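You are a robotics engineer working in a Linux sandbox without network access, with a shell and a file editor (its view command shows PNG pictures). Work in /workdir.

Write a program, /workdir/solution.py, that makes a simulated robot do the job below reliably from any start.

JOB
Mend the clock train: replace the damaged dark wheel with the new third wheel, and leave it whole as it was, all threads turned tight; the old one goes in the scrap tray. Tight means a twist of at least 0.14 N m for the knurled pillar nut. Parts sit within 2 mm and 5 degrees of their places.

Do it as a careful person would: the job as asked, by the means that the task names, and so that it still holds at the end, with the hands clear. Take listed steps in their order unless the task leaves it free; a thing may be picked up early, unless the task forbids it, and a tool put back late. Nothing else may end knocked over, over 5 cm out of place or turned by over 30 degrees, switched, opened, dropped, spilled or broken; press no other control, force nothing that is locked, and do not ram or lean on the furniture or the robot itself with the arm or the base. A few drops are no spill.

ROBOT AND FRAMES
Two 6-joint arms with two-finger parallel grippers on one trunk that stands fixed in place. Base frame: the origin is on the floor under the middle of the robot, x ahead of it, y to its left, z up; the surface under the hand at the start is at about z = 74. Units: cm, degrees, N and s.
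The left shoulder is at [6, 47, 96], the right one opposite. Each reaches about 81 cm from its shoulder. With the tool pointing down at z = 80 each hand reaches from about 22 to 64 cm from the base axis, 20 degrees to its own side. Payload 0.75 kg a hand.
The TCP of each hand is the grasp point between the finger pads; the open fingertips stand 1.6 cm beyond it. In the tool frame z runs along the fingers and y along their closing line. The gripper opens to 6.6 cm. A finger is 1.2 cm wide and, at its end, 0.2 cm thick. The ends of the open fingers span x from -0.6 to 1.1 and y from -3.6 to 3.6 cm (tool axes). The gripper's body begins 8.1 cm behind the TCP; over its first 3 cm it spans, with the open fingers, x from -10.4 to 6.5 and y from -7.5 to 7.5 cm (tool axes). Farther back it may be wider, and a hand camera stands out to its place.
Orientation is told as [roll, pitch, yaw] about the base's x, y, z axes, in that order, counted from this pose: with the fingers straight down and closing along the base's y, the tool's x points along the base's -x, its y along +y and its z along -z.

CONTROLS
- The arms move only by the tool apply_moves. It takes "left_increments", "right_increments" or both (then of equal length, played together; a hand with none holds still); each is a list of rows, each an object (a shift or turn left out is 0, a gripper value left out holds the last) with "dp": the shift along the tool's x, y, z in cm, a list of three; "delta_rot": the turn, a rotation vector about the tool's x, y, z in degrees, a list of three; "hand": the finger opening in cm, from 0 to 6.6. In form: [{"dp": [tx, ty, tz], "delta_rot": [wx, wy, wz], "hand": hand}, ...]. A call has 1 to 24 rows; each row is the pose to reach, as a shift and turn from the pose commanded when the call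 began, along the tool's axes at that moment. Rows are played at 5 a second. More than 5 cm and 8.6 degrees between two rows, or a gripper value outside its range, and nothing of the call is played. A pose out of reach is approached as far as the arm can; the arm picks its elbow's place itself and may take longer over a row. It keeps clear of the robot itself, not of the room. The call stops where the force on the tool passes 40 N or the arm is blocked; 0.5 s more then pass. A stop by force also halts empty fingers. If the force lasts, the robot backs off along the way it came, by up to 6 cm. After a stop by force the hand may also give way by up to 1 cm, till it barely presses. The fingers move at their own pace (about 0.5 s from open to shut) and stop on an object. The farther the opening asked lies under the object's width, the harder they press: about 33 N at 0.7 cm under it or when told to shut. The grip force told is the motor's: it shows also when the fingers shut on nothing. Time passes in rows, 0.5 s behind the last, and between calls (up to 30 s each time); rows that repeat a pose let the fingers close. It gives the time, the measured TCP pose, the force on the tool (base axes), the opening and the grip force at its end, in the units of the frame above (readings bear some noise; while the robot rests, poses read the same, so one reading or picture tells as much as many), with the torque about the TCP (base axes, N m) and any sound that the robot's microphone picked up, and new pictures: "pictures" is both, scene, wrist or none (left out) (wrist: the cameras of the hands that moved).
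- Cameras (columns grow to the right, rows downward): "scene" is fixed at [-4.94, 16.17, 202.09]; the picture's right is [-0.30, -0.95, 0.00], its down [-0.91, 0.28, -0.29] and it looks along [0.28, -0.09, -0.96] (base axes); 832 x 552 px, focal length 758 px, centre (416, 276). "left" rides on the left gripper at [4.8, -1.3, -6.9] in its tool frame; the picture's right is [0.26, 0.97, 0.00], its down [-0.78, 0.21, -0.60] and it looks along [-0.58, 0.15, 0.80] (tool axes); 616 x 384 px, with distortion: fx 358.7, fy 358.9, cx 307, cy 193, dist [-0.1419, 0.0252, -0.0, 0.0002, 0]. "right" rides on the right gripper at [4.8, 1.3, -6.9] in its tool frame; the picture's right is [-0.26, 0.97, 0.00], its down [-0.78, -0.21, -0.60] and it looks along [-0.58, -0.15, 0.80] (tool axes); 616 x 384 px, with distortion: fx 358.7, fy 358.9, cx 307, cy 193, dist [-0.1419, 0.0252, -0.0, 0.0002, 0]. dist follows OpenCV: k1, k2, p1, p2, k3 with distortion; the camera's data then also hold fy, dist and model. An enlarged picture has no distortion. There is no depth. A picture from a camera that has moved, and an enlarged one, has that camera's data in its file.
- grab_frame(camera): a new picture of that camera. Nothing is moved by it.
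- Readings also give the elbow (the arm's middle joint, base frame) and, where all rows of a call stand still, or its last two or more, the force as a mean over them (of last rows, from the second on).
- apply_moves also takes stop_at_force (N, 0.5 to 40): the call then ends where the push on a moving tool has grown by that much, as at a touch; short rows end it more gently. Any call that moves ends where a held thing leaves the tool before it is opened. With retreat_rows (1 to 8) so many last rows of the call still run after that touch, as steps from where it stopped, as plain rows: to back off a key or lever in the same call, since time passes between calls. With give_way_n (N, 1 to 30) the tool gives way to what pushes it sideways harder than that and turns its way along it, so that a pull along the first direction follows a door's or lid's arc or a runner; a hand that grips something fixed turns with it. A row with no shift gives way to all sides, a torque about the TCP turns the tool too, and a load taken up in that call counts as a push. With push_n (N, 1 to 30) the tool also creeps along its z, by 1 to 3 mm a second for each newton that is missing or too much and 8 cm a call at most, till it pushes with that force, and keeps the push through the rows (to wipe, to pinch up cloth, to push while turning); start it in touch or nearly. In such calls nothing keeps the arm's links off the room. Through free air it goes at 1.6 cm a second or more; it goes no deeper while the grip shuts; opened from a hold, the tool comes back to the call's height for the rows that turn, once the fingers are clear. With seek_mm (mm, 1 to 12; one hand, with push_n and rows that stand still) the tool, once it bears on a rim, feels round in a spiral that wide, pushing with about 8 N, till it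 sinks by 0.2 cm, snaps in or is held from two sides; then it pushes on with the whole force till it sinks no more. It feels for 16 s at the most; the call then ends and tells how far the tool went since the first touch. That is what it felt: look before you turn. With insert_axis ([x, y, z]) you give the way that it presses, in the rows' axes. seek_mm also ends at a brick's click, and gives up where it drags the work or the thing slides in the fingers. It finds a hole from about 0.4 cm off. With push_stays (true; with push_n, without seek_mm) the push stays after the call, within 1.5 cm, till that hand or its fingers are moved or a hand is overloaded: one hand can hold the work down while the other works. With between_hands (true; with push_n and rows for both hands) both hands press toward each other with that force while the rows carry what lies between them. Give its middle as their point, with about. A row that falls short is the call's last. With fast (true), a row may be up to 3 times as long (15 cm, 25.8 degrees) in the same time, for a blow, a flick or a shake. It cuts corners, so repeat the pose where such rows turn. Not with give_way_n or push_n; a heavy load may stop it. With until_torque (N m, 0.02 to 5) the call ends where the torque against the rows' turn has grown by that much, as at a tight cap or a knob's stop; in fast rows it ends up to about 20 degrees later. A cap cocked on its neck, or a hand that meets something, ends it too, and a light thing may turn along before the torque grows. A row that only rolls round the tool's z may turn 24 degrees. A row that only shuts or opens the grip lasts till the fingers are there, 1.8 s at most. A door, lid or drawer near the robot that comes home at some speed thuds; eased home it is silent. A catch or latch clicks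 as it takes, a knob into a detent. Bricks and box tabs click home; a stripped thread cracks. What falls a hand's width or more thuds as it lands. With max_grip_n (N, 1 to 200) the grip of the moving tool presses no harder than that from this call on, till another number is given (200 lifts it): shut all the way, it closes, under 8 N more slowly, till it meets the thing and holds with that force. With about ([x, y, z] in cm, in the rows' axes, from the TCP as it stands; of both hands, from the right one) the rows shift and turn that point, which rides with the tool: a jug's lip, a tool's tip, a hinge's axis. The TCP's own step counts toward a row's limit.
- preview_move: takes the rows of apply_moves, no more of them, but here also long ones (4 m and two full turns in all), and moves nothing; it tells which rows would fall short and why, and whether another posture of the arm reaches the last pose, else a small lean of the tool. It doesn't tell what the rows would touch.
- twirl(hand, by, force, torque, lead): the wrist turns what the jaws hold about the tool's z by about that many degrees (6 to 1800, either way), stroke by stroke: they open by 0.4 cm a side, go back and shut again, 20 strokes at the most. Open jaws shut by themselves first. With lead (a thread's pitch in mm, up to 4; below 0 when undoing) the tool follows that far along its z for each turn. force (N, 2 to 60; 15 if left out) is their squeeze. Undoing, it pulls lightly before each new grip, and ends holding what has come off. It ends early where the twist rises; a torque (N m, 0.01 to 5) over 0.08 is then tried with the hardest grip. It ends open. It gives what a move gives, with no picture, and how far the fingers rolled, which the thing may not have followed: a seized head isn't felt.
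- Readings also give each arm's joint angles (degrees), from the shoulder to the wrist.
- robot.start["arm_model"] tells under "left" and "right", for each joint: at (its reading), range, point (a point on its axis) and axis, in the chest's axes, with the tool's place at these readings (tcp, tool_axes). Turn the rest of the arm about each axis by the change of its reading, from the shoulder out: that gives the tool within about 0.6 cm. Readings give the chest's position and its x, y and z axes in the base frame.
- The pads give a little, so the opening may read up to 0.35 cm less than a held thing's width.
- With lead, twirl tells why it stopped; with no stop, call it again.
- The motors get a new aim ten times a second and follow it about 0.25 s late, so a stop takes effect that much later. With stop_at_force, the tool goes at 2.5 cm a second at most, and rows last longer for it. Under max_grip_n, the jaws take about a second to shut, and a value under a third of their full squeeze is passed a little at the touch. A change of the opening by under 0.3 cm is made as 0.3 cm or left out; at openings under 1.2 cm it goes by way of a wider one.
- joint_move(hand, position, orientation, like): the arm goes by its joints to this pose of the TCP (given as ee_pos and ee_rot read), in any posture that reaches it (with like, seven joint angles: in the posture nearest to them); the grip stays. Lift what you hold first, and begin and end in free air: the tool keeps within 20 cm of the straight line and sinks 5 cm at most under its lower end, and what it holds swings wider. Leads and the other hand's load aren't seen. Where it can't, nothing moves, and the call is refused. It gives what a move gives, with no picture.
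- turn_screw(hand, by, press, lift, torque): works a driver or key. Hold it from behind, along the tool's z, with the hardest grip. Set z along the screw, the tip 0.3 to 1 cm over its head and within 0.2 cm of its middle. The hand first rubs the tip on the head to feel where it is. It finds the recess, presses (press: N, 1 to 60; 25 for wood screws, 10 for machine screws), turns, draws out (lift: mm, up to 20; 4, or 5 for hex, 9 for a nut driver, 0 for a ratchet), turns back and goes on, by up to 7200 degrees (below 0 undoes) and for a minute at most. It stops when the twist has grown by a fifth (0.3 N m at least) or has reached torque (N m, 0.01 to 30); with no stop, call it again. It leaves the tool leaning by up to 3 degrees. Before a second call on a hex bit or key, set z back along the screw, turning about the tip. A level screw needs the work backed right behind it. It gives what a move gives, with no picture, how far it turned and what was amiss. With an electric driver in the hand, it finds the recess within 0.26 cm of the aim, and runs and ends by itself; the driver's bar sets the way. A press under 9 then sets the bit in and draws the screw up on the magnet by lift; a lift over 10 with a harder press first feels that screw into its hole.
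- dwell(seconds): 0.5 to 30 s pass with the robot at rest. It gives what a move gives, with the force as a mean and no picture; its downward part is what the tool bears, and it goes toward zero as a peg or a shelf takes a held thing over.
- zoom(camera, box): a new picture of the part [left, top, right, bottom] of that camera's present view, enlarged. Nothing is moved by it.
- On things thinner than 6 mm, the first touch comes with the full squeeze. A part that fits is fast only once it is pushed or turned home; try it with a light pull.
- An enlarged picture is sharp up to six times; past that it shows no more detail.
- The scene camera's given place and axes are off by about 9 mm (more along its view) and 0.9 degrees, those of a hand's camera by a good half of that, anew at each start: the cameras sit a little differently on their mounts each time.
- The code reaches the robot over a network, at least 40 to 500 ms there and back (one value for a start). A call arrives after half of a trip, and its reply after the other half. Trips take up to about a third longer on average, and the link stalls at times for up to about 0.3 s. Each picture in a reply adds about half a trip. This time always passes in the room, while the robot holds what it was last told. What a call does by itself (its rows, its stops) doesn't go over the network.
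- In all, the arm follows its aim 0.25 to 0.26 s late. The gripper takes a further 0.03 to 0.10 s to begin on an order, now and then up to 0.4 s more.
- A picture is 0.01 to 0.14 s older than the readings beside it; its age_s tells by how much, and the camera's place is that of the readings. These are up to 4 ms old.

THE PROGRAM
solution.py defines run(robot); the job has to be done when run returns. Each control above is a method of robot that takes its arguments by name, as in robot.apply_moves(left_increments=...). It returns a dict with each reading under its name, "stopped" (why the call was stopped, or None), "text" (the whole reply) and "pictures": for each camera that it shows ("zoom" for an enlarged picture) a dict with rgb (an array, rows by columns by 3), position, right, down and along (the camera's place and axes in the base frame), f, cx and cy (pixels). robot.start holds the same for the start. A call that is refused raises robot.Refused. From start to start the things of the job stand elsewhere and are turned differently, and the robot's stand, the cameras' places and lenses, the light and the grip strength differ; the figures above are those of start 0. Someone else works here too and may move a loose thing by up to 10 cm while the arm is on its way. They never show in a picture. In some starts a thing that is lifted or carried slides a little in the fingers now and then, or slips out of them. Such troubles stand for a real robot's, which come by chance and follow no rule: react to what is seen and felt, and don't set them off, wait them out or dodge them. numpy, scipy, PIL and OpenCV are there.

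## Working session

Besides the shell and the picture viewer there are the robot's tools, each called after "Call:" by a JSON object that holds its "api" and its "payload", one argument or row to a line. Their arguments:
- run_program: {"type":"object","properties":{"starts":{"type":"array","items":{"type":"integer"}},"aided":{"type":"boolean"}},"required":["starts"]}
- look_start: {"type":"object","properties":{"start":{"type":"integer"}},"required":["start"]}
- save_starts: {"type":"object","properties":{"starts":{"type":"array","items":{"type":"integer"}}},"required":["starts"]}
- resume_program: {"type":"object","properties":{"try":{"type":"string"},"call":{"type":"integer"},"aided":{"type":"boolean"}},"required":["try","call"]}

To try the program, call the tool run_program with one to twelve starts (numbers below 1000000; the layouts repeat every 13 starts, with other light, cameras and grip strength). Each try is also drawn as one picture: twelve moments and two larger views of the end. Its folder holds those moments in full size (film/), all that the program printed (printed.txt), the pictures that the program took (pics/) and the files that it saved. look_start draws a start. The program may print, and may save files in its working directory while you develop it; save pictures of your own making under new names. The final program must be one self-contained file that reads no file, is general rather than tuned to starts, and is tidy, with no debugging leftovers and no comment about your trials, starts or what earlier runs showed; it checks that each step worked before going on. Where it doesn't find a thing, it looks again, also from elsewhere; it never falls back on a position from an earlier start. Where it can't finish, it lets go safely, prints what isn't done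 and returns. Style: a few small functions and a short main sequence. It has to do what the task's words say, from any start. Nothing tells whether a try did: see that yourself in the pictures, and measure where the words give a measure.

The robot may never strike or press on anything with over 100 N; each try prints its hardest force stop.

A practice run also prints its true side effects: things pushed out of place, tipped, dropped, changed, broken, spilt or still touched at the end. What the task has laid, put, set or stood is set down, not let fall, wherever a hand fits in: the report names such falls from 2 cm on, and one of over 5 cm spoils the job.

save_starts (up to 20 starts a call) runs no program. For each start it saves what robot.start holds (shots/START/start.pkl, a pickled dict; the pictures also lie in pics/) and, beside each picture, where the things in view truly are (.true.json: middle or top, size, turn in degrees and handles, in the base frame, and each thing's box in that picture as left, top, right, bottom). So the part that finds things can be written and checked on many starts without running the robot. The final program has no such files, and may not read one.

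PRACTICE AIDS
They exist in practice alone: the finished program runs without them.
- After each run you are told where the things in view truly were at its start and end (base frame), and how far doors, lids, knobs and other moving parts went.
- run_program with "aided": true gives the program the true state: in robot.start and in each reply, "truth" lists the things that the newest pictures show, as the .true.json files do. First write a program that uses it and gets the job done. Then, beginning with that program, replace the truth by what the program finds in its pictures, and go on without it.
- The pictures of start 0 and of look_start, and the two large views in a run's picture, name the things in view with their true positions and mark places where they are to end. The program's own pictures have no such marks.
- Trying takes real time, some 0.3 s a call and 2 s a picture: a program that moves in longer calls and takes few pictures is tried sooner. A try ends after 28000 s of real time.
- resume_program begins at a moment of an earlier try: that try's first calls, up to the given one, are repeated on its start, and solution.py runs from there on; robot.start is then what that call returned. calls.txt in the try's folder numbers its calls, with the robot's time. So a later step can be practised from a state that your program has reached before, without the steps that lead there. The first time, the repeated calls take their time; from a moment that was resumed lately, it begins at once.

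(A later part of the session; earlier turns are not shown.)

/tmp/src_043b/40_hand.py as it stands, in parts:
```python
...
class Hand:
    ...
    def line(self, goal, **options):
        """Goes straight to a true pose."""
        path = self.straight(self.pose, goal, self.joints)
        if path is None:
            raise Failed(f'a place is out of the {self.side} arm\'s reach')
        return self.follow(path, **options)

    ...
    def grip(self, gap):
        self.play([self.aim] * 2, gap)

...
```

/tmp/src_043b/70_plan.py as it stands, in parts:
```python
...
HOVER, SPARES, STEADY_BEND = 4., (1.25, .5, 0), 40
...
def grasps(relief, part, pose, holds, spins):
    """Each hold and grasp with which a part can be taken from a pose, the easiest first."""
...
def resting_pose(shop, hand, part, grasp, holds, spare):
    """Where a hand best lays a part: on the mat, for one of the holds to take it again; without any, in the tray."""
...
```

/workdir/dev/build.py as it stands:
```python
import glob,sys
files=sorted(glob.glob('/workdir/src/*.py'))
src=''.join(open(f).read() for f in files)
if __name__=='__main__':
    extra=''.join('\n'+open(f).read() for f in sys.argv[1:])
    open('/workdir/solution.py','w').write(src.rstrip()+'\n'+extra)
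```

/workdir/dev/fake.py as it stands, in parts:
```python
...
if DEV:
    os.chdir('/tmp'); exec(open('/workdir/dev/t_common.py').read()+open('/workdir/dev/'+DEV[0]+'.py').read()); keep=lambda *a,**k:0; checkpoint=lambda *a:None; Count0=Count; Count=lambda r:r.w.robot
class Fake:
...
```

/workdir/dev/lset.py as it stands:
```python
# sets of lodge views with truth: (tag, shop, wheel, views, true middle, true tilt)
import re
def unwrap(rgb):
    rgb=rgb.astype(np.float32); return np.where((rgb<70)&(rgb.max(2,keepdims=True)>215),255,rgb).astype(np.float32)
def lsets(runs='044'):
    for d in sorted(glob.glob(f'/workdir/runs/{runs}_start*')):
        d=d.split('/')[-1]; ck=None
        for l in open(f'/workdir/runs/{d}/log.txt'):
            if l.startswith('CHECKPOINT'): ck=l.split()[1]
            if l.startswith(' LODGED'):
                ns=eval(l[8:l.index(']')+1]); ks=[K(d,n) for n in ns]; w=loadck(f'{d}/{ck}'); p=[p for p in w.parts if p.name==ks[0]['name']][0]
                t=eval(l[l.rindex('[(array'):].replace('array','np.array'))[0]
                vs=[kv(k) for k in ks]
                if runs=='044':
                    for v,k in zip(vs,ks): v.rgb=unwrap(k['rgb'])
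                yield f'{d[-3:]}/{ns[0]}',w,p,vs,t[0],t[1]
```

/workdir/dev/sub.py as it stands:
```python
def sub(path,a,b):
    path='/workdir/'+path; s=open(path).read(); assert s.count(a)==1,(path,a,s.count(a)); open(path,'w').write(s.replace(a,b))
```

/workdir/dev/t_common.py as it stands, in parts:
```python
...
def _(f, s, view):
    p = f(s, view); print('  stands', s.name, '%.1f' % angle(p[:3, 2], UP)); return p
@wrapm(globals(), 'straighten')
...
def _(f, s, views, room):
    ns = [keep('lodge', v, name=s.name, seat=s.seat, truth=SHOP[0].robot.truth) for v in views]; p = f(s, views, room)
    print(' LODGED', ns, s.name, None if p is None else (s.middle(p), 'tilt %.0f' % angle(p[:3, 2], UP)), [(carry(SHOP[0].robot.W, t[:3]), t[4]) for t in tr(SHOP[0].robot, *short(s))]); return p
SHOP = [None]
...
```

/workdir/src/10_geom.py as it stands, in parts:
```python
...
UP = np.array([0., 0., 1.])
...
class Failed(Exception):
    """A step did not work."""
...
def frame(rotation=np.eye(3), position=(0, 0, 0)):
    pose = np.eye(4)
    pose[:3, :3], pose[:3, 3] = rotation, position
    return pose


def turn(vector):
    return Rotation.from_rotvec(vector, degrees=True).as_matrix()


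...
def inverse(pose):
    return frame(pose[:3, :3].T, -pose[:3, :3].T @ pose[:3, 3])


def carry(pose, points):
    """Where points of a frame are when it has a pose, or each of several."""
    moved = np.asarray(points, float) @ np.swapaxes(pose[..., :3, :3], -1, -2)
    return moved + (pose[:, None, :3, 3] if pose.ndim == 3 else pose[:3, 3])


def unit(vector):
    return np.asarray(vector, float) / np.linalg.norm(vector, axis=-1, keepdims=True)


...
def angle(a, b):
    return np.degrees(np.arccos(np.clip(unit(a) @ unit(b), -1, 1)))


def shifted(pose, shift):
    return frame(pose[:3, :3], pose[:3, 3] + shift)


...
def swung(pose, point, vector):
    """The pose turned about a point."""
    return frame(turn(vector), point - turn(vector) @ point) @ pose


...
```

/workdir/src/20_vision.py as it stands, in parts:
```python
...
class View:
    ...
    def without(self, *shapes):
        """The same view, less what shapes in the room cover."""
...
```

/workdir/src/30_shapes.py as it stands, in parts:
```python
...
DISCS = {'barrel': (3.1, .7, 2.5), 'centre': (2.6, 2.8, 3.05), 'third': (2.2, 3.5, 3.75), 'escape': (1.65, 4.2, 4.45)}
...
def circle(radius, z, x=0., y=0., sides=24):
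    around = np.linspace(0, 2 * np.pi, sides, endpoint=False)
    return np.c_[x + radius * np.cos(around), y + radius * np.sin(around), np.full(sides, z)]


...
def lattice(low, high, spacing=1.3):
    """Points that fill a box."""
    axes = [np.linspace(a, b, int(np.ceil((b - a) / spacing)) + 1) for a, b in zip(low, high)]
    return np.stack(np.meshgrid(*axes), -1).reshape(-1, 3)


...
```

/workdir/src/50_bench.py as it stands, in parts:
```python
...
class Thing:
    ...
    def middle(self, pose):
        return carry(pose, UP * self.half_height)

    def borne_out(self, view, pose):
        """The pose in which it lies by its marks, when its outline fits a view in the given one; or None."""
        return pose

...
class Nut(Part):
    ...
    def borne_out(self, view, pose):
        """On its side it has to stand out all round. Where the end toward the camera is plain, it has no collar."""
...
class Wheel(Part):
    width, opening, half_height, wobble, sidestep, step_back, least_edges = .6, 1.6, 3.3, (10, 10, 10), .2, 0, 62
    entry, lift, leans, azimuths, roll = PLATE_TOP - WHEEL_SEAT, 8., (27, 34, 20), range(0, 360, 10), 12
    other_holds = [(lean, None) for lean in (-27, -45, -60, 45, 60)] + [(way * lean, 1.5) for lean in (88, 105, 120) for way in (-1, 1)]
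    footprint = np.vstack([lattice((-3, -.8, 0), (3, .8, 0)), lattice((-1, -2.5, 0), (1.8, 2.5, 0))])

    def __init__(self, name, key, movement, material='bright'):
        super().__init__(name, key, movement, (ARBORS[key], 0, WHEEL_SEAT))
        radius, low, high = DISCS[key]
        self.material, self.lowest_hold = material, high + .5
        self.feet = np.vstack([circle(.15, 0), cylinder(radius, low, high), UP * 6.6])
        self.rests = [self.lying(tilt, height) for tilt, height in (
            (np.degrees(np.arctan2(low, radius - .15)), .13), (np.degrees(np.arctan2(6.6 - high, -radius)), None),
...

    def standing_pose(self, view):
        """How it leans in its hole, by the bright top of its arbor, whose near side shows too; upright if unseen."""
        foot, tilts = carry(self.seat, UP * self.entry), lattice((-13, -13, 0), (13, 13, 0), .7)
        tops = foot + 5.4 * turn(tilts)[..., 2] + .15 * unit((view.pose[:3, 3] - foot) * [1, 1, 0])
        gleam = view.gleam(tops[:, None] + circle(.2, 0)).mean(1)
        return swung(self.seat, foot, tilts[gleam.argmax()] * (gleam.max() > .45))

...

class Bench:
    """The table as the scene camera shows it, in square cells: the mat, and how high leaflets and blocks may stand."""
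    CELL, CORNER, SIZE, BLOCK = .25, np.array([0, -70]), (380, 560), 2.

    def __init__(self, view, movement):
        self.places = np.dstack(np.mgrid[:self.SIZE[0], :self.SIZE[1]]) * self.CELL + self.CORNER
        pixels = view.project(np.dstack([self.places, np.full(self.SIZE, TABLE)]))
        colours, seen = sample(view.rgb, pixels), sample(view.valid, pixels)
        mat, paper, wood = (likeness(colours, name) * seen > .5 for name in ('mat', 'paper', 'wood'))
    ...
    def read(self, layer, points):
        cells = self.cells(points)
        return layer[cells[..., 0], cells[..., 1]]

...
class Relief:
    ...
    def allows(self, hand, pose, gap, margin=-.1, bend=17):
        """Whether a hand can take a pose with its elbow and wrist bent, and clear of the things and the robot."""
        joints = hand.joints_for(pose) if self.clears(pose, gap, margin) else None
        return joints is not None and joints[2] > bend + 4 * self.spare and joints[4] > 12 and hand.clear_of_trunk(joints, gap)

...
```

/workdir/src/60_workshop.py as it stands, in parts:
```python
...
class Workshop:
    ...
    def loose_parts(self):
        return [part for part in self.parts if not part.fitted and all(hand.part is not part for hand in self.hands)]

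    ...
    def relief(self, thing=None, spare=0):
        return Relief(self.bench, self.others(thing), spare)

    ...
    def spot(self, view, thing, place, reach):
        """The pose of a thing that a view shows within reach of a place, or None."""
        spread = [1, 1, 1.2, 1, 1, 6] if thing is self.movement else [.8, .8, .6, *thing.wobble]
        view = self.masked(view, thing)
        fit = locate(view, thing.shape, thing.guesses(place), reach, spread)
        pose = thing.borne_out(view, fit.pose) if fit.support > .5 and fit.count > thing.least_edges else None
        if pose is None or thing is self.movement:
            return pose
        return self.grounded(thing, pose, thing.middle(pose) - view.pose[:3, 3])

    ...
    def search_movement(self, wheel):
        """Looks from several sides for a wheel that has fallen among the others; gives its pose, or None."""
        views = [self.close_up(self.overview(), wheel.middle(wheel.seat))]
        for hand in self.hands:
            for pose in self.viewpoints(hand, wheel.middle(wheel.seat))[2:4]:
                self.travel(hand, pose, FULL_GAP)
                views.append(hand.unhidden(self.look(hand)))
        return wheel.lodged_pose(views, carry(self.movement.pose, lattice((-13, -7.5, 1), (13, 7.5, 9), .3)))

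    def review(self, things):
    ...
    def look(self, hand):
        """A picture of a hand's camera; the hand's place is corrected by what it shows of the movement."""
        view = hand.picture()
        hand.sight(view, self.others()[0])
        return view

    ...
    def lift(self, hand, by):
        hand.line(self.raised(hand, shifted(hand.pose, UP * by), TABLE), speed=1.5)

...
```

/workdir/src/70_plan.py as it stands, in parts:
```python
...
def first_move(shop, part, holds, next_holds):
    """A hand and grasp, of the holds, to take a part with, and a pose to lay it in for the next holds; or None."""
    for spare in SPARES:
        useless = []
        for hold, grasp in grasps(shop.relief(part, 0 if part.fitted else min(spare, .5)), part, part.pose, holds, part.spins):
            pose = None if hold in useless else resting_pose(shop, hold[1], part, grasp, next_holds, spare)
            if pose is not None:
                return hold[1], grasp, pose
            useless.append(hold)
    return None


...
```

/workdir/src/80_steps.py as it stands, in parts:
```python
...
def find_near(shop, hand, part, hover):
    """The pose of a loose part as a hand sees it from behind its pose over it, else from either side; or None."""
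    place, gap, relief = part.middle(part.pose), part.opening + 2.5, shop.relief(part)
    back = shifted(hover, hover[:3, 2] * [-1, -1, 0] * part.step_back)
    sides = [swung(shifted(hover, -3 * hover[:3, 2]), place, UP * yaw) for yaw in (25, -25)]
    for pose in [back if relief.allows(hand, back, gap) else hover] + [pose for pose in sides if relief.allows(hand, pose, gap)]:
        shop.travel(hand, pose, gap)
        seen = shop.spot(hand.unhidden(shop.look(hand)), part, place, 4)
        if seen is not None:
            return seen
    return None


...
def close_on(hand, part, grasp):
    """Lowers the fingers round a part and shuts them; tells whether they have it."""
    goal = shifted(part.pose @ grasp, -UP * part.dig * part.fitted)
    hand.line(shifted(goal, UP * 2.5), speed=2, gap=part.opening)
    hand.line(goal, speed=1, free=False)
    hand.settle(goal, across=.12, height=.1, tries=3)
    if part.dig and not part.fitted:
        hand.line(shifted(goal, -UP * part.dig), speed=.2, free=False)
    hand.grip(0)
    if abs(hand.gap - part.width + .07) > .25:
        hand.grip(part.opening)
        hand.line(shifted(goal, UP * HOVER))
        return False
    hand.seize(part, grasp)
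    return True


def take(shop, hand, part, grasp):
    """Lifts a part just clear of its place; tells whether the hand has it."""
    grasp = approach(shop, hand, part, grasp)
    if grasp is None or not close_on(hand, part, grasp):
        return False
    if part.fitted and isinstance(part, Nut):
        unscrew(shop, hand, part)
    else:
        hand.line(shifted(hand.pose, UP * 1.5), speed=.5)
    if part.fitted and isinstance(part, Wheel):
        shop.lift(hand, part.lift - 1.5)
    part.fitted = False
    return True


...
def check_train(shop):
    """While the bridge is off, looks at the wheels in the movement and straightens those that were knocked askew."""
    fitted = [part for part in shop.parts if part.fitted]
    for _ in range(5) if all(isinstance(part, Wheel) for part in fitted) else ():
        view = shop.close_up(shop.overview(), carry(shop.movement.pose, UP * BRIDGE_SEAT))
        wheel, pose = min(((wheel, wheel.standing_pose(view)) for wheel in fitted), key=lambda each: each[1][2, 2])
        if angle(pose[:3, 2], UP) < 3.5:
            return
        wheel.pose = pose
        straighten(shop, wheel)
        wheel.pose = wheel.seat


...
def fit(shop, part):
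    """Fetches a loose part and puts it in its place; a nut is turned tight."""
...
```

```bash
cd /workdir; cat > /tmp/e.py <<'E'
exec(open('dev/sub.py').read())
B,W,P,S,M='src/50_bench.py','src/60_workshop.py','src/70_plan.py','src/80_steps.py','src/90_main.py'
sub(B,"""    other_holds = [(lean, None) for lean in (-27, -45, -60, 45, 60)] + [(way * lean, 1.5) for lean in (88, 105, 120) for way in (-1, 1)]
""","""    other_holds = [(-27, None)] + [(way * lean, height) for way in (-1, 1) for lean, height in (
        (45, None), (60, None), (75, None), (88, 5.5), (88, 1.5), (105, 1.5), (120, 1.5))]
""")
s=open(B).read(); a=s.index('    def standing_pose'); b=s.index('class Bench')
s=s[:a]+'''    def standing_pose(self, views):
        """How it leans in its hole, and how clearly the bright top of its arbor shows that; upright if unseen."""
        foot, tilts = carry(self.seat, UP * self.entry), lattice((-15, -15, 0), (15, 15, 0), .7)
        tilts = tilts[np.linalg.norm(tilts, axis=1) < 16.5]
        tops = foot + 5.4 * turn(tilts)[:, None, :, 2] + circle(.2, 0)
        gleam = np.mean([view.gleam(tops + .15 * unit((view.pose[:3, 3] - foot) * [1, 1, 0])) for view in views], (0, 2))
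        return swung(self.seat, foot, tilts[gleam.argmax()] * (gleam.max() > .45)), gleam.max()

    def lodged_pose(self, views, room):
        """How it lies among some points in the room, and how clearly the gleam of its arbor in several views shows that.

        Random lines through the brightest points are scored, and the best are varied by less and less.
        """
        heights, random = np.arange(-.6, 7.3, .4), np.random.default_rng(0)
        steel = (np.abs(heights - self.half_height) < 3.4) & (np.abs(heights - DISCS[self.key][2]) > .3)
        points = room[np.argsort(-sum(view.gleam(room) for view in views))[:1000]].repeat(80, 0)
        axes = unit(random.normal(size=points.shape))
        ends = points - axes * random.uniform(0, 6.6, (len(axes), 1))
        for spread in (.4, .3, .2, .15, .1, .05, 0):
            lines, (_, aside, up) = ends[:, None] + axes[:, None] * heights[:, None], carry(inverse(self.seat), ends + 3.3 * axes).T
            scores = np.mean([view.gleam(lines) @ (2 * steel - 1) * (1 - (axes @ unit(points[0] - view.pose[:3, 3])) ** 2)
                              for view in views], 0) * (axes[:, 2] < .94) * (np.abs(aside) < 6.5) * (up < 5.4) / steel.sum()
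            best = np.argsort(-scores)[:300].repeat(30)
            ends, tops = (lines[best, k] + spread * random.normal(size=(len(best), 3)) for k in (0, -1))
            axes = unit(tops - ends)
            ends = ends - axes * heights[0]
        return frame(Rotation.align_vectors(axes[:1], [UP])[0].as_matrix(), ends[0]), scores.max()


'''+s[b:]; open(B,'w').write(s)
sub(W,"""        return wheel.lodged_pose(views, carry(self.movement.pose, lattice((-13, -7.5, 1), (13, 7.5, 9), .3)))
""","""        views = [view.without(*(part.bulk for part in self.loose_parts() if part is not wheel)) for view in views]
        pose, clarity = wheel.lodged_pose(views, carry(self.movement.pose, lattice((-13, -7.5, 1), (13, 7.5, 9), .3)))
        return pose if clarity > (.55 if wheel.standing_pose(views)[1] > .65 else .3) else None
""")
sub(W,"""for a wheel that has fallen among the others; gives its pose, or None.""","""for a wheel that lies among the others; gives its pose, or None.""")
sub(W,"""        pose = thing.borne_out(view, fit.pose) if fit.support > .5 and fit.count > thing.least_edges else None
""","""        enough = fit.support > .5 and fit.count * max(fit.support + .3, 1) > thing.least_edges
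        pose = thing.borne_out(view, fit.pose) if enough else None
""")
sub(S,"(wheel, wheel.standing_pose(view))","(wheel, wheel.standing_pose([view])[0])")
sub(P,"""    for spare in SPARES:
        useless = []
        for hold, grasp in grasps(shop.relief(part, 0 if part.fitted else min(spare, .5)), part, part.pose, holds, part.spins):
            pose = None if hold in useless else resting_pose(shop, hold[1], part, grasp, next_holds, spare)
""","""    for spare in SPARES + (-.25,) * (not part.fitted):
        useless = []
        for hold, grasp in grasps(shop.relief(part, 0 if part.fitted else min(spare, .5)), part, part.pose, holds, part.spins):
            pose = None if hold in useless else resting_pose(shop, hold[1], part, grasp, next_holds, max(spare, 0))
""")
sub(S,"""as a hand sees it from behind its pose over it, else from either side; or None.""","""as a hand sees it from behind its pose over it, else from around that; or None.""")
sub(S,"""    sides = [swung(shifted(hover, -3 * hover[:3, 2]), place, UP * yaw) for yaw in (25, -25)]
    for pose in [back if relief.allows(hand, back, gap) else hover] + [pose for pose in sides if relief.allows(hand, pose, gap)]:
""","""    around = [swung(hover @ frame(position=(ahead, 0, -3)), place, UP * yaw) for ahead, yaw in ((0, 25), (0, -25), (3, 0))]
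    for pose in [back if relief.allows(hand, back, gap) else hover] + [pose for pose in around if relief.allows(hand, pose, gap)]:
""")
sub(S,"""        shop.look(hand)
        part.lodged = False
        return grasp
""","""        shop.look(hand)
        return grasp
""")
sub(S,"""    if abs(hand.gap - part.width + .07) > .25:
        hand.grip(part.opening)
        hand.line(shifted(goal, UP * HOVER))
        return False
""","""    if not -.32 < hand.gap - part.width < (.55 if part.lodged else .18):
        hand.grip(part.opening)
        hand.line(shifted(goal, UP * HOVER))
        if part.lodged:
            raise Failed(f'the fingers missed the {part.name}')
        return False
""")
sub(S,"""        shop.lift(hand, part.lift - 1.5)
    part.fitted = False
""","""        shop.lift(hand, part.lift - 1.5)
    part.fitted = part.lodged = False
""")
T='dev/t_common.py'
sub(T,"""    p = f(s, view); print('  stands', s.name, '%.1f' % angle(p[:3, 2], UP)); return p""","""    p = f(s, view); print('  stands', s.name, '%.1f' % angle(p[0][:3, 2], UP), '%.2f' % p[1]); return p""")
sub(T,"""None if p is None else (s.middle(p), 'tilt %.0f' % angle(p[:3, 2], UP))""","""(s.middle(p[0]), 'tilt %.0f score %.2f' % (angle(p[0][:3, 2], UP), p[1]))""")
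E
python3 /tmp/e.py; cat > /tmp/a.py <<'E'
exec(open('dev/env.py').read()); exec(open('dev/lset.py').read())
for tag,w,p,vs,c,tilt in lsets():
    room=carry(w.movement.pose, lattice((-13, -7.5, 1), (13, 7.5, 9), .3))
    vs=[v.without(*(q.bulk for q in w.loose_parts() if q is not p)) for v in vs]
    P,s=p.lodged_pose(vs,room); Q,g=p.standing_pose(vs)
    print(tag,p.name[:3],tilt,'| score %.2f err %.1f'%(s,np.linalg.norm(p.middle(P)-c)),'| stand %.2f tilt %.0f'%(g,angle(Q[:3,2],UP)), 'scene %.0f'%angle(p.standing_pose(vs[:1])[0][:3,2],UP))
print(w.hands[0].chain.limits)
E
python3 /tmp/a.py; grep  "spot k.*nut False" runs/0[34]*/log.txt | awk '{s=$(NF-4); n=$(NF-2); if (s>.5 && n<=16 && (s+.3)*n>16) print}' | cut -c6-130 | head
```

```text
112/47 esc 70 | score 0.41 err 0.3 | stand 0.14 tilt 0 scene 0
112/97 esc 71 | score 0.37 err 0.2 | stand 0.15 tilt 0 scene 0
112/145 esc 71 | score 0.39 err 0.2 | stand 0.16 tilt 0 scene 0
112/176 dam 6 | score 0.34 err 15.4 | stand 0.91 tilt 5 scene 6
112/226 dam 6 | score 0.34 err 15.5 | stand 0.90 tilt 5 scene 6
112/250 dam 6 | score 0.33 err 16.9 | stand 0.90 tilt 5 scene 6
113/44 esc 84 | score 0.71 err 0.1 | stand 0.18 tilt 0 scene 0
116/53 dam 58 | score 0.83 err 0.0 | stand 0.51 tilt 9 scene 10
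116/82 dam 58 | score 0.83 err 0.1 | stand 0.30 tilt 0 scene 10
116/157 esc 76 | score 0.32 err 9.0 | stand 0.24 tilt 0 scene 0
116/185 esc 76 | score 0.31 err 9.0 | stand 0.22 tilt 0 scene 0
116/213 esc 76 | score 0.32 err 9.0 | stand 0.24 tilt 0 scene 0
117/45 esc 0 | score 0.28 err 6.1 | stand 0.84 tilt 0 scene 0
117/73 esc 0 | score 0.26 err 8.7 | stand 0.86 tilt 0 scene 0
117/127 esc 0 | score 0.27 err 6.1 | stand 0.85 tilt 0 scene 0
118/45 esc 16 | score 0.35 err 8.2 | stand 0.77 tilt 16 scene 16
118/73 esc 16 | score 0.34 err 8.2 | stand 0.76 tilt 16 scene 16
118/101 esc 16 | score 0.35 err 8.2 | stand 0.75 tilt 16 scene 16
120/44 esc 70 | score 0.76 err 0.3 | stand 0.72 tilt 16 scene 11
120/75 dam 0 | score 0.43 err 3.3 | stand 0.93 tilt 1 scene 1
120/99 dam 0 | score 0.44 err 3.3 | stand 0.92 tilt 1 scene 1
120/123 dam 0 | score 0.46 err 3.3 | stand 0.94 tilt 1 scene 1
121/45 esc 0 | score 0.35 err 10.3 | stand 0.86 tilt 0 scene 0
121/79 esc 0 | score 0.30 err 11.1 | stand 0.87 tilt 0 scene 0
121/131 esc 0 | score 0.32 err 11.5 | stand 0.86 tilt 0 scene 0
122/45 esc 84 | score 0.63 err 0.2 | stand 0.23 tilt 0 scene 0
122/97 esc 85 | score 0.63 err 0.2 | stand 0.22 tilt 0 scene 0
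122/149 esc 85 | score 0.64 err 0.2 | stand 0.24 tilt 0 scene 0
123/46 esc 0 | score 0.29 err 7.4 | stand 0.85 tilt 0 scene 1
123/100 esc 0 | score 0.28 err 7.3 | stand 0.85 tilt 0 scene 1
123/154 esc 0 | score 0.29 err 6.1 | stand 0.83 tilt 0 scene 1
[[-175.  175.]
 [-104.   70.]
 [   2.  178.]
 [-175.  175.]
 [-105.  126.]
 [-175.  175.]]
```

```bash
cd /workdir; cat dev/slips.py | head -30; python3 dev/slips.py 2>&1 | tail -45 | cut -c1-170; cat dev/f13.sh
```

```text
exec(open('/workdir/dev/env.py').read())
import os,re
tot=0;n=0
for d in sorted(glob.glob('/workdir/runs/%s_start*'%sys.argv[1])):
    if not os.path.exists(d+'/plays.pkl') or not os.path.exists(d+'/log.txt'): continue
    P=plays(d.split('/')[-1]); L=open(d+'/log.txt').read().split('\n'); t0=None
    carries=sum(1 for i,p in enumerate(P) if p['part'] and (i==0 or not P[i-1]['part'])); tot+=carries
    S=[i for i,l in enumerate(L) if 'slipped out' in l]; k=0
    for i,p in enumerate(P):
        if p['part'] and (i==0 or not P[i-1]['part']): t0=p['t']; z0=p['p0']
        if p['part'] and i+1<len(P) and not P[i+1]['part'] and {'free_hand','back_off'}&set(P[i+1]['who']):
            n+=1; at=(p['p1']@p['hold'])[:3,3]; nxt=''
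            if k<len(S):
                sp=[x for x in L[S[k]:S[k]+14] if 'spot' in x and 'True' in x]; k+=1
                if sp: nxt=re.search(r'(\[.*\]) az \S+ (tilt \S+)',sp[0]).groups()
            print(d[14:],p['part'][:8],'since %.1f-%.1f'%(p['t']-t0,p['t1']-t0),p['who'][:2],'taken',np.round((z0@p['hold'])[:3,3]),'stop',np.round(at),'found',nxt)
print(n,'slips in',tot,'carries')
Traceback (most recent call last):
  File "/workdir/dev/slips.py", line 4, in <module>
    for d in sorted(glob.glob('/workdir/runs/%s_start*'%sys.argv[1])):
                                                        ~~~~~~~~^^^
IndexError: list index out of range
cd /workdir; python3 dev/fake.py 0 1 2 3 4 5 6 > /tmp/f1.txt 2>&1 & python3 dev/fake.py 7 8 9 10 11 12 > /tmp/f2.txt 2>&1; wait; cat /tmp/f1.txt /tmp/f2.txt | cut -c1-230
```

```bash
cd /workdir; time bash dev/f13.sh 2>&1 | tail -16 | cut -c1-200
```

```text
IndexError: too many indices for array: array is 1-dimensional, but 2 were indexed
10 sim 285 calls 123 cpu 5 r173(-3,-13,-36) r84(17,-14,-139) r24(4,-16,-0)
Traceback (most recent call last):
  File "sol", line 1992, in take_out
  File "sol", line 1732, in bring
  File "sol", line 1720, in check_train
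  File "sol", line 1720, in <lambda>
IndexError: too many indices for array: array is 1-dimensional, but 2 were indexed
11 sim 208 calls 79 cpu 6 l83(-17,-14,-116) r90(17,9,178) l29(1,-12,0)
Traceback (most recent call last):
  File "sol", line 1992, in take_out
  File "sol", line 1732, in bring
  File "sol", line 1720, in check_train
  File "sol", line 1720, in <lambda>
IndexError: too many indices for array: array is 1-dimensional, but 2 were indexed
12 sim 209 calls 80 cpu 6 l85(-21,10,-144) r91(22,9,133) l28(1,-11,-0)
real	0m39.018s
user	1m11.423s
sys	0m0.317s
```

```bash
cd /workdir; grep -n "standing_pose" dev/fake.py; sed -i 's/standing_pose *= *lambda s, *v: *s.seat/standing_pose=lambda s,v:(s.seat,1)/' dev/fake.py; grep -n "standing_pose" dev/fake.py;  python3 dev/slips.py '0[34][0139]' 2>&1 | tail -32 | cut -c1-170
```

```text
53:Wheel.standing_pose=_standing; S0=straighten
53:Wheel.standing_pose=_standing; S0=straighten
030_start31 train br since 1.7-3.9 ['line', 'lift'] taken [39. -6. 82.] stop [38. -6. 86.] found 
030_start38 train br since 0.0-2.8 ['line', 'take'] taken [38.  4. 82.] stop [38.  4. 83.] found 
030_start39 train br since 3.3-7.5 ['travel', 'come_over'] taken [29.  3. 74.] stop [35.  3. 86.] found ('[30.42  2.64 73.9 ]', 'tilt 2')
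030_start41 first pi since 0.0-3.6 ['travel', 'lay'] taken [57. -5. 85.] stop [44. -1. 78.] found 
030_start42 first pi since 0.0-2.3 ['travel', 'lay'] taken [58. -2. 83.] stop [58. -3. 86.] found 
031_start43 second p since 0.0-7.4 ['travel', 'lay'] taken [38. -4. 83.] stop [27. -8. 86.] found 
031_start47 train br since 1.9-4.5 ['line', 'lift'] taken [ 48. -15.  82.] stop [ 48. -15.  86.] found 
031_start54 train br since 3.4-7.8 ['travel', 'lay'] taken [ 50. -11.  82.] stop [37. -9. 88.] found ('[41.75 -9.09 74.15]', 'tilt 0')
031_start55 train br since 2.8-5.7 ['travel', 'come_over'] taken [ 46. -28.  74.] stop [ 48. -26.  87.] found ('[ 46.64 -28.64  73.63]', 'tilt 1')
031_start55 train br since 1.6-3.5 ['line', 'lift'] taken [ 47. -28.  74.] stop [ 47. -28.  78.] found ('[ 46.65 -28.43  73.61]', 'tilt 1')
039_start54 second p since 0.0-3.3 ['travel', 'bring'] taken [ 43. -17.  84.] stop [ 40. -15.  86.] found ('[ 35.01 -15.95  75.11]', 'tilt 90')
039_start57 new whee since 0.0-4.0 ['line', 'take'] taken [30. 20. 74.] stop [30. 20. 76.] found ('[26.34 17.66 76.36]', 'tilt 60')
040_start1 new whee since 1.7-5.1 ['travel', 'test'] taken [ 24. -12.  74.] stop [ 23. -17.  78.] found ('[ 23.15 -17.13  75.97]', 'tilt 60')
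040_start7 new whee since 1.8-5.6 ['travel', 'test'] taken [35. -8. 74.] stop [39. -9. 78.] found ('[39.16 -9.31 75.96]', 'tilt 60')
040_start7 new whee since 0.0-3.3 ['line', 'take'] taken [37. -6. 74.] stop [37. -5. 75.] found ('[34.07 -5.   75.8 ]', 'tilt 60')
041_start4 first pi since 0.0-2.1 ['travel', 'bring'] taken [40. 14. 83.] stop [42. 15. 86.] found ('[58.71 19.11 74.78]', 'tilt 0')
041_start6 escape w since 1.7-4.0 ['travel', 'bring'] taken [ 46. -16.  74.] stop [ 46. -17.  78.] found ('[ 48.27 -17.75  75.02]', 'tilt 71')
041_start7 new whee since 6.2-9.2 ['line', 'sink'] taken [41. -8. 74.] stop [ 39. -11.  76.] found ('[39.36 -9.53 75.76]', 'tilt 61')
041_start7 first pi since 7.8-11.2 ['line', 'sink'] taken [57. -7. 84.] stop [ 34. -16.  75.] found ('[ 32.4  -13.67  74.79]', 'tilt 0')
041_start7 escape w since 5.8-8.9 ['line', 'sink'] taken [51.  4. 74.] stop [51.  4. 75.] found ('[50.85  0.38 75.22]', 'tilt 73')
043_start70 escape w since 0.0-2.8 ['line', 'take'] taken [ 22. -21.  74.] stop [ 23. -21.  76.] found ('[ 25.43 -21.48  75.24]', 'tilt 72')
21 slips in 573 carries
```

```bash
cd /workdir; sed -n 44,60p dev/fake.py | cut -c1-220
```

```text
            if isinstance(h.part,Nut) and not h.part.fitted and np.linalg.norm((P-h.part.seat)[:2,3])<1:
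                top=1.0 if np.linalg.norm((P-h.part.seat)[:2,3])>.1 else .65; r=P[2,3]-h.part.seat[2,3]
                if r<top: F=6; h.q=h.joints_for(shifted(h.pose_at(q),UP*(top-r)),q)
        return s.reply(h,gap,stop,F,T)
Hand.picture=lambda h: type('V',(),dict(share=lambda *a:1))(); Hand.sight=lambda *a:True; Hand.gauge=lambda *a:True; Hand.unhidden=lambda h,v:v; Hand.note_lag=lambda *a:None
place_is_free=lambda *a:True; Workshop.spot=lambda w,v,t,p,r:t.pose; Workshop.review=lambda w,t:w.park(); Workshop.survey=lambda w:None
Workshop.overview=lambda w:w.park(); Workshop.close_up=lambda *a:None; RS=np.random.default_rng(int(os.environ.get('ASKEW',0)))
def _standing(w,view):
    t=RS.normal(size=3)*[1,1,0]; return swung(w.seat,carry(w.seat,UP*.6),unit(t)*11*(RS.random()<.15*('ASKEW' in os.environ)))
Wheel.standing_pose=_standing; S0=straighten
def straighten(w,wheel):
    n=f.n; S0(w,wheel); out.append(wheel.name[:1].upper()+('+' if f.n>n+6 else '-' if f.n>n else '?'))
def load(s):
    r=('014' if s==2 else '015')+f'_start{s}'; w,new=loadck(r+'/found'); m=w.movement
    w.parts=[]
    w.tray.pose=spun(bearing(w.tray.pose[:3,0]),(*w.tray.pose[:2,3],74)); w.bench=Bench(kv(K(r,6 if s==9 else 5)).without(*w.others()),m.pose)
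    def search(w,t): return w.grounded(t,new.pose,UP)
```

```bash
cd /workdir; python3 - <<'E'
exec(open('dev/sub.py').read())
sub('dev/fake.py',"(RS.random()<.15*('ASKEW' in os.environ)))","(RS.random()<.15*('ASKEW' in os.environ))),1")
E
bash dev/f13.sh 2>&1 | tail -16 | cut -c1-120; python3 dev/fake.py t11 5 | tail -2 | cut -c1-150; python3 dev/build.py dev/t_common.py dev/t16.py
```

```text
0 sim 640 calls 274 cpu 14 l85(-24,-12,-142) r91(16,-12,148) l29(1,-11,0) <esc 0.50 48,26 az90> l35(-23,10,141) -41 <new
1 sim 607 calls 258 cpu 13 l85(-17,10,-144) r90(16,10,-166) l29(1,-11,0) <esc 0.50 50,-19 az-75> r34(22,10,-86) -39 r31 
2 sim 786 calls 355 cpu 12 r172(-2,-13,-34) r84(17,-15,-136) r24(4,-15,15) <esc 0.50 27,-18 az45> r31(22,-14,39) -39 <ne
3 sim 741 calls 335 cpu 11 r157(-4,-13,-40) r85(16,9,-168) r24(10,-14,-0) <esc 0.50 24,-19 az45> r31(24,-13,-0) -39 r30 
4 sim 610 calls 259 cpu 13 l84(-16,9,-131) r89(17,-9,-152) l29(8,-12,-15) <esc 0.50 33,-19 az105> l36(24,-7,135) -44 l29
5 sim 594 calls 256 cpu 13 l86(-18,10,-150) r91(17,-12,156) r24(-1,-11,-0) <esc 0.50 24,-31 az14> r32(23,-14,10) -39 l28
6 sim 609 calls 258 cpu 15 l85(-19,11,-159) r90(17,10,-168) l29(-5,-10,15) <esc 0.50 48,-4 az-90> r34(8,9,-141) -40 r30 
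7 sim 708 calls 301 cpu 12 r144(13,-10,-68) r84(20,-10,-150) r25(10,-15,-0) <esc 0.50 26,-22 az45> r31(24,-12,-0) -39 r3
8 sim 757 calls 319 cpu 12 r143(-10,-12,-54) r85(16,-14,178) r23(2,-11,-15) <esc 0.50 40,0 az165> r35(-4,-16,-161) -43 <
9 sim 735 calls 312 cpu 12 r158(15,-9,-65) r84(21,-8,-153) r24(-1,-16,-0) <esc 0.50 28,-13 az45> r31(14,-14,-0) -39 r39 
10 sim 777 calls 353 cpu 12 r173(-3,-13,-36) r84(17,-14,-139) r24(4,-16,-0) <esc 0.50 26,-16 az45> r31(22,-13,-0) -39 <n
11 sim 659 calls 273 cpu 15 l83(-17,-14,-116) r90(17,9,178) l29(1,-12,0) <esc 0.50 30,17 az45> l33(-12,-11,96) -39 l34 l
12 sim 625 calls 271 cpu 14 l85(-21,10,-144) r91(22,9,133) l28(1,-11,-0) <esc 0.50 26,17 az-75> l32(-14,-14,-24) -39 <ne

5 sim 594 calls 256 cpu 13 l86(-18,10,-150) r91(17,-12,156) r24(-1,-11,-0) <esc 0.50 24,-31 az14> r32(23,-14,10) -39 l28 r34 r37 r105 l110
```

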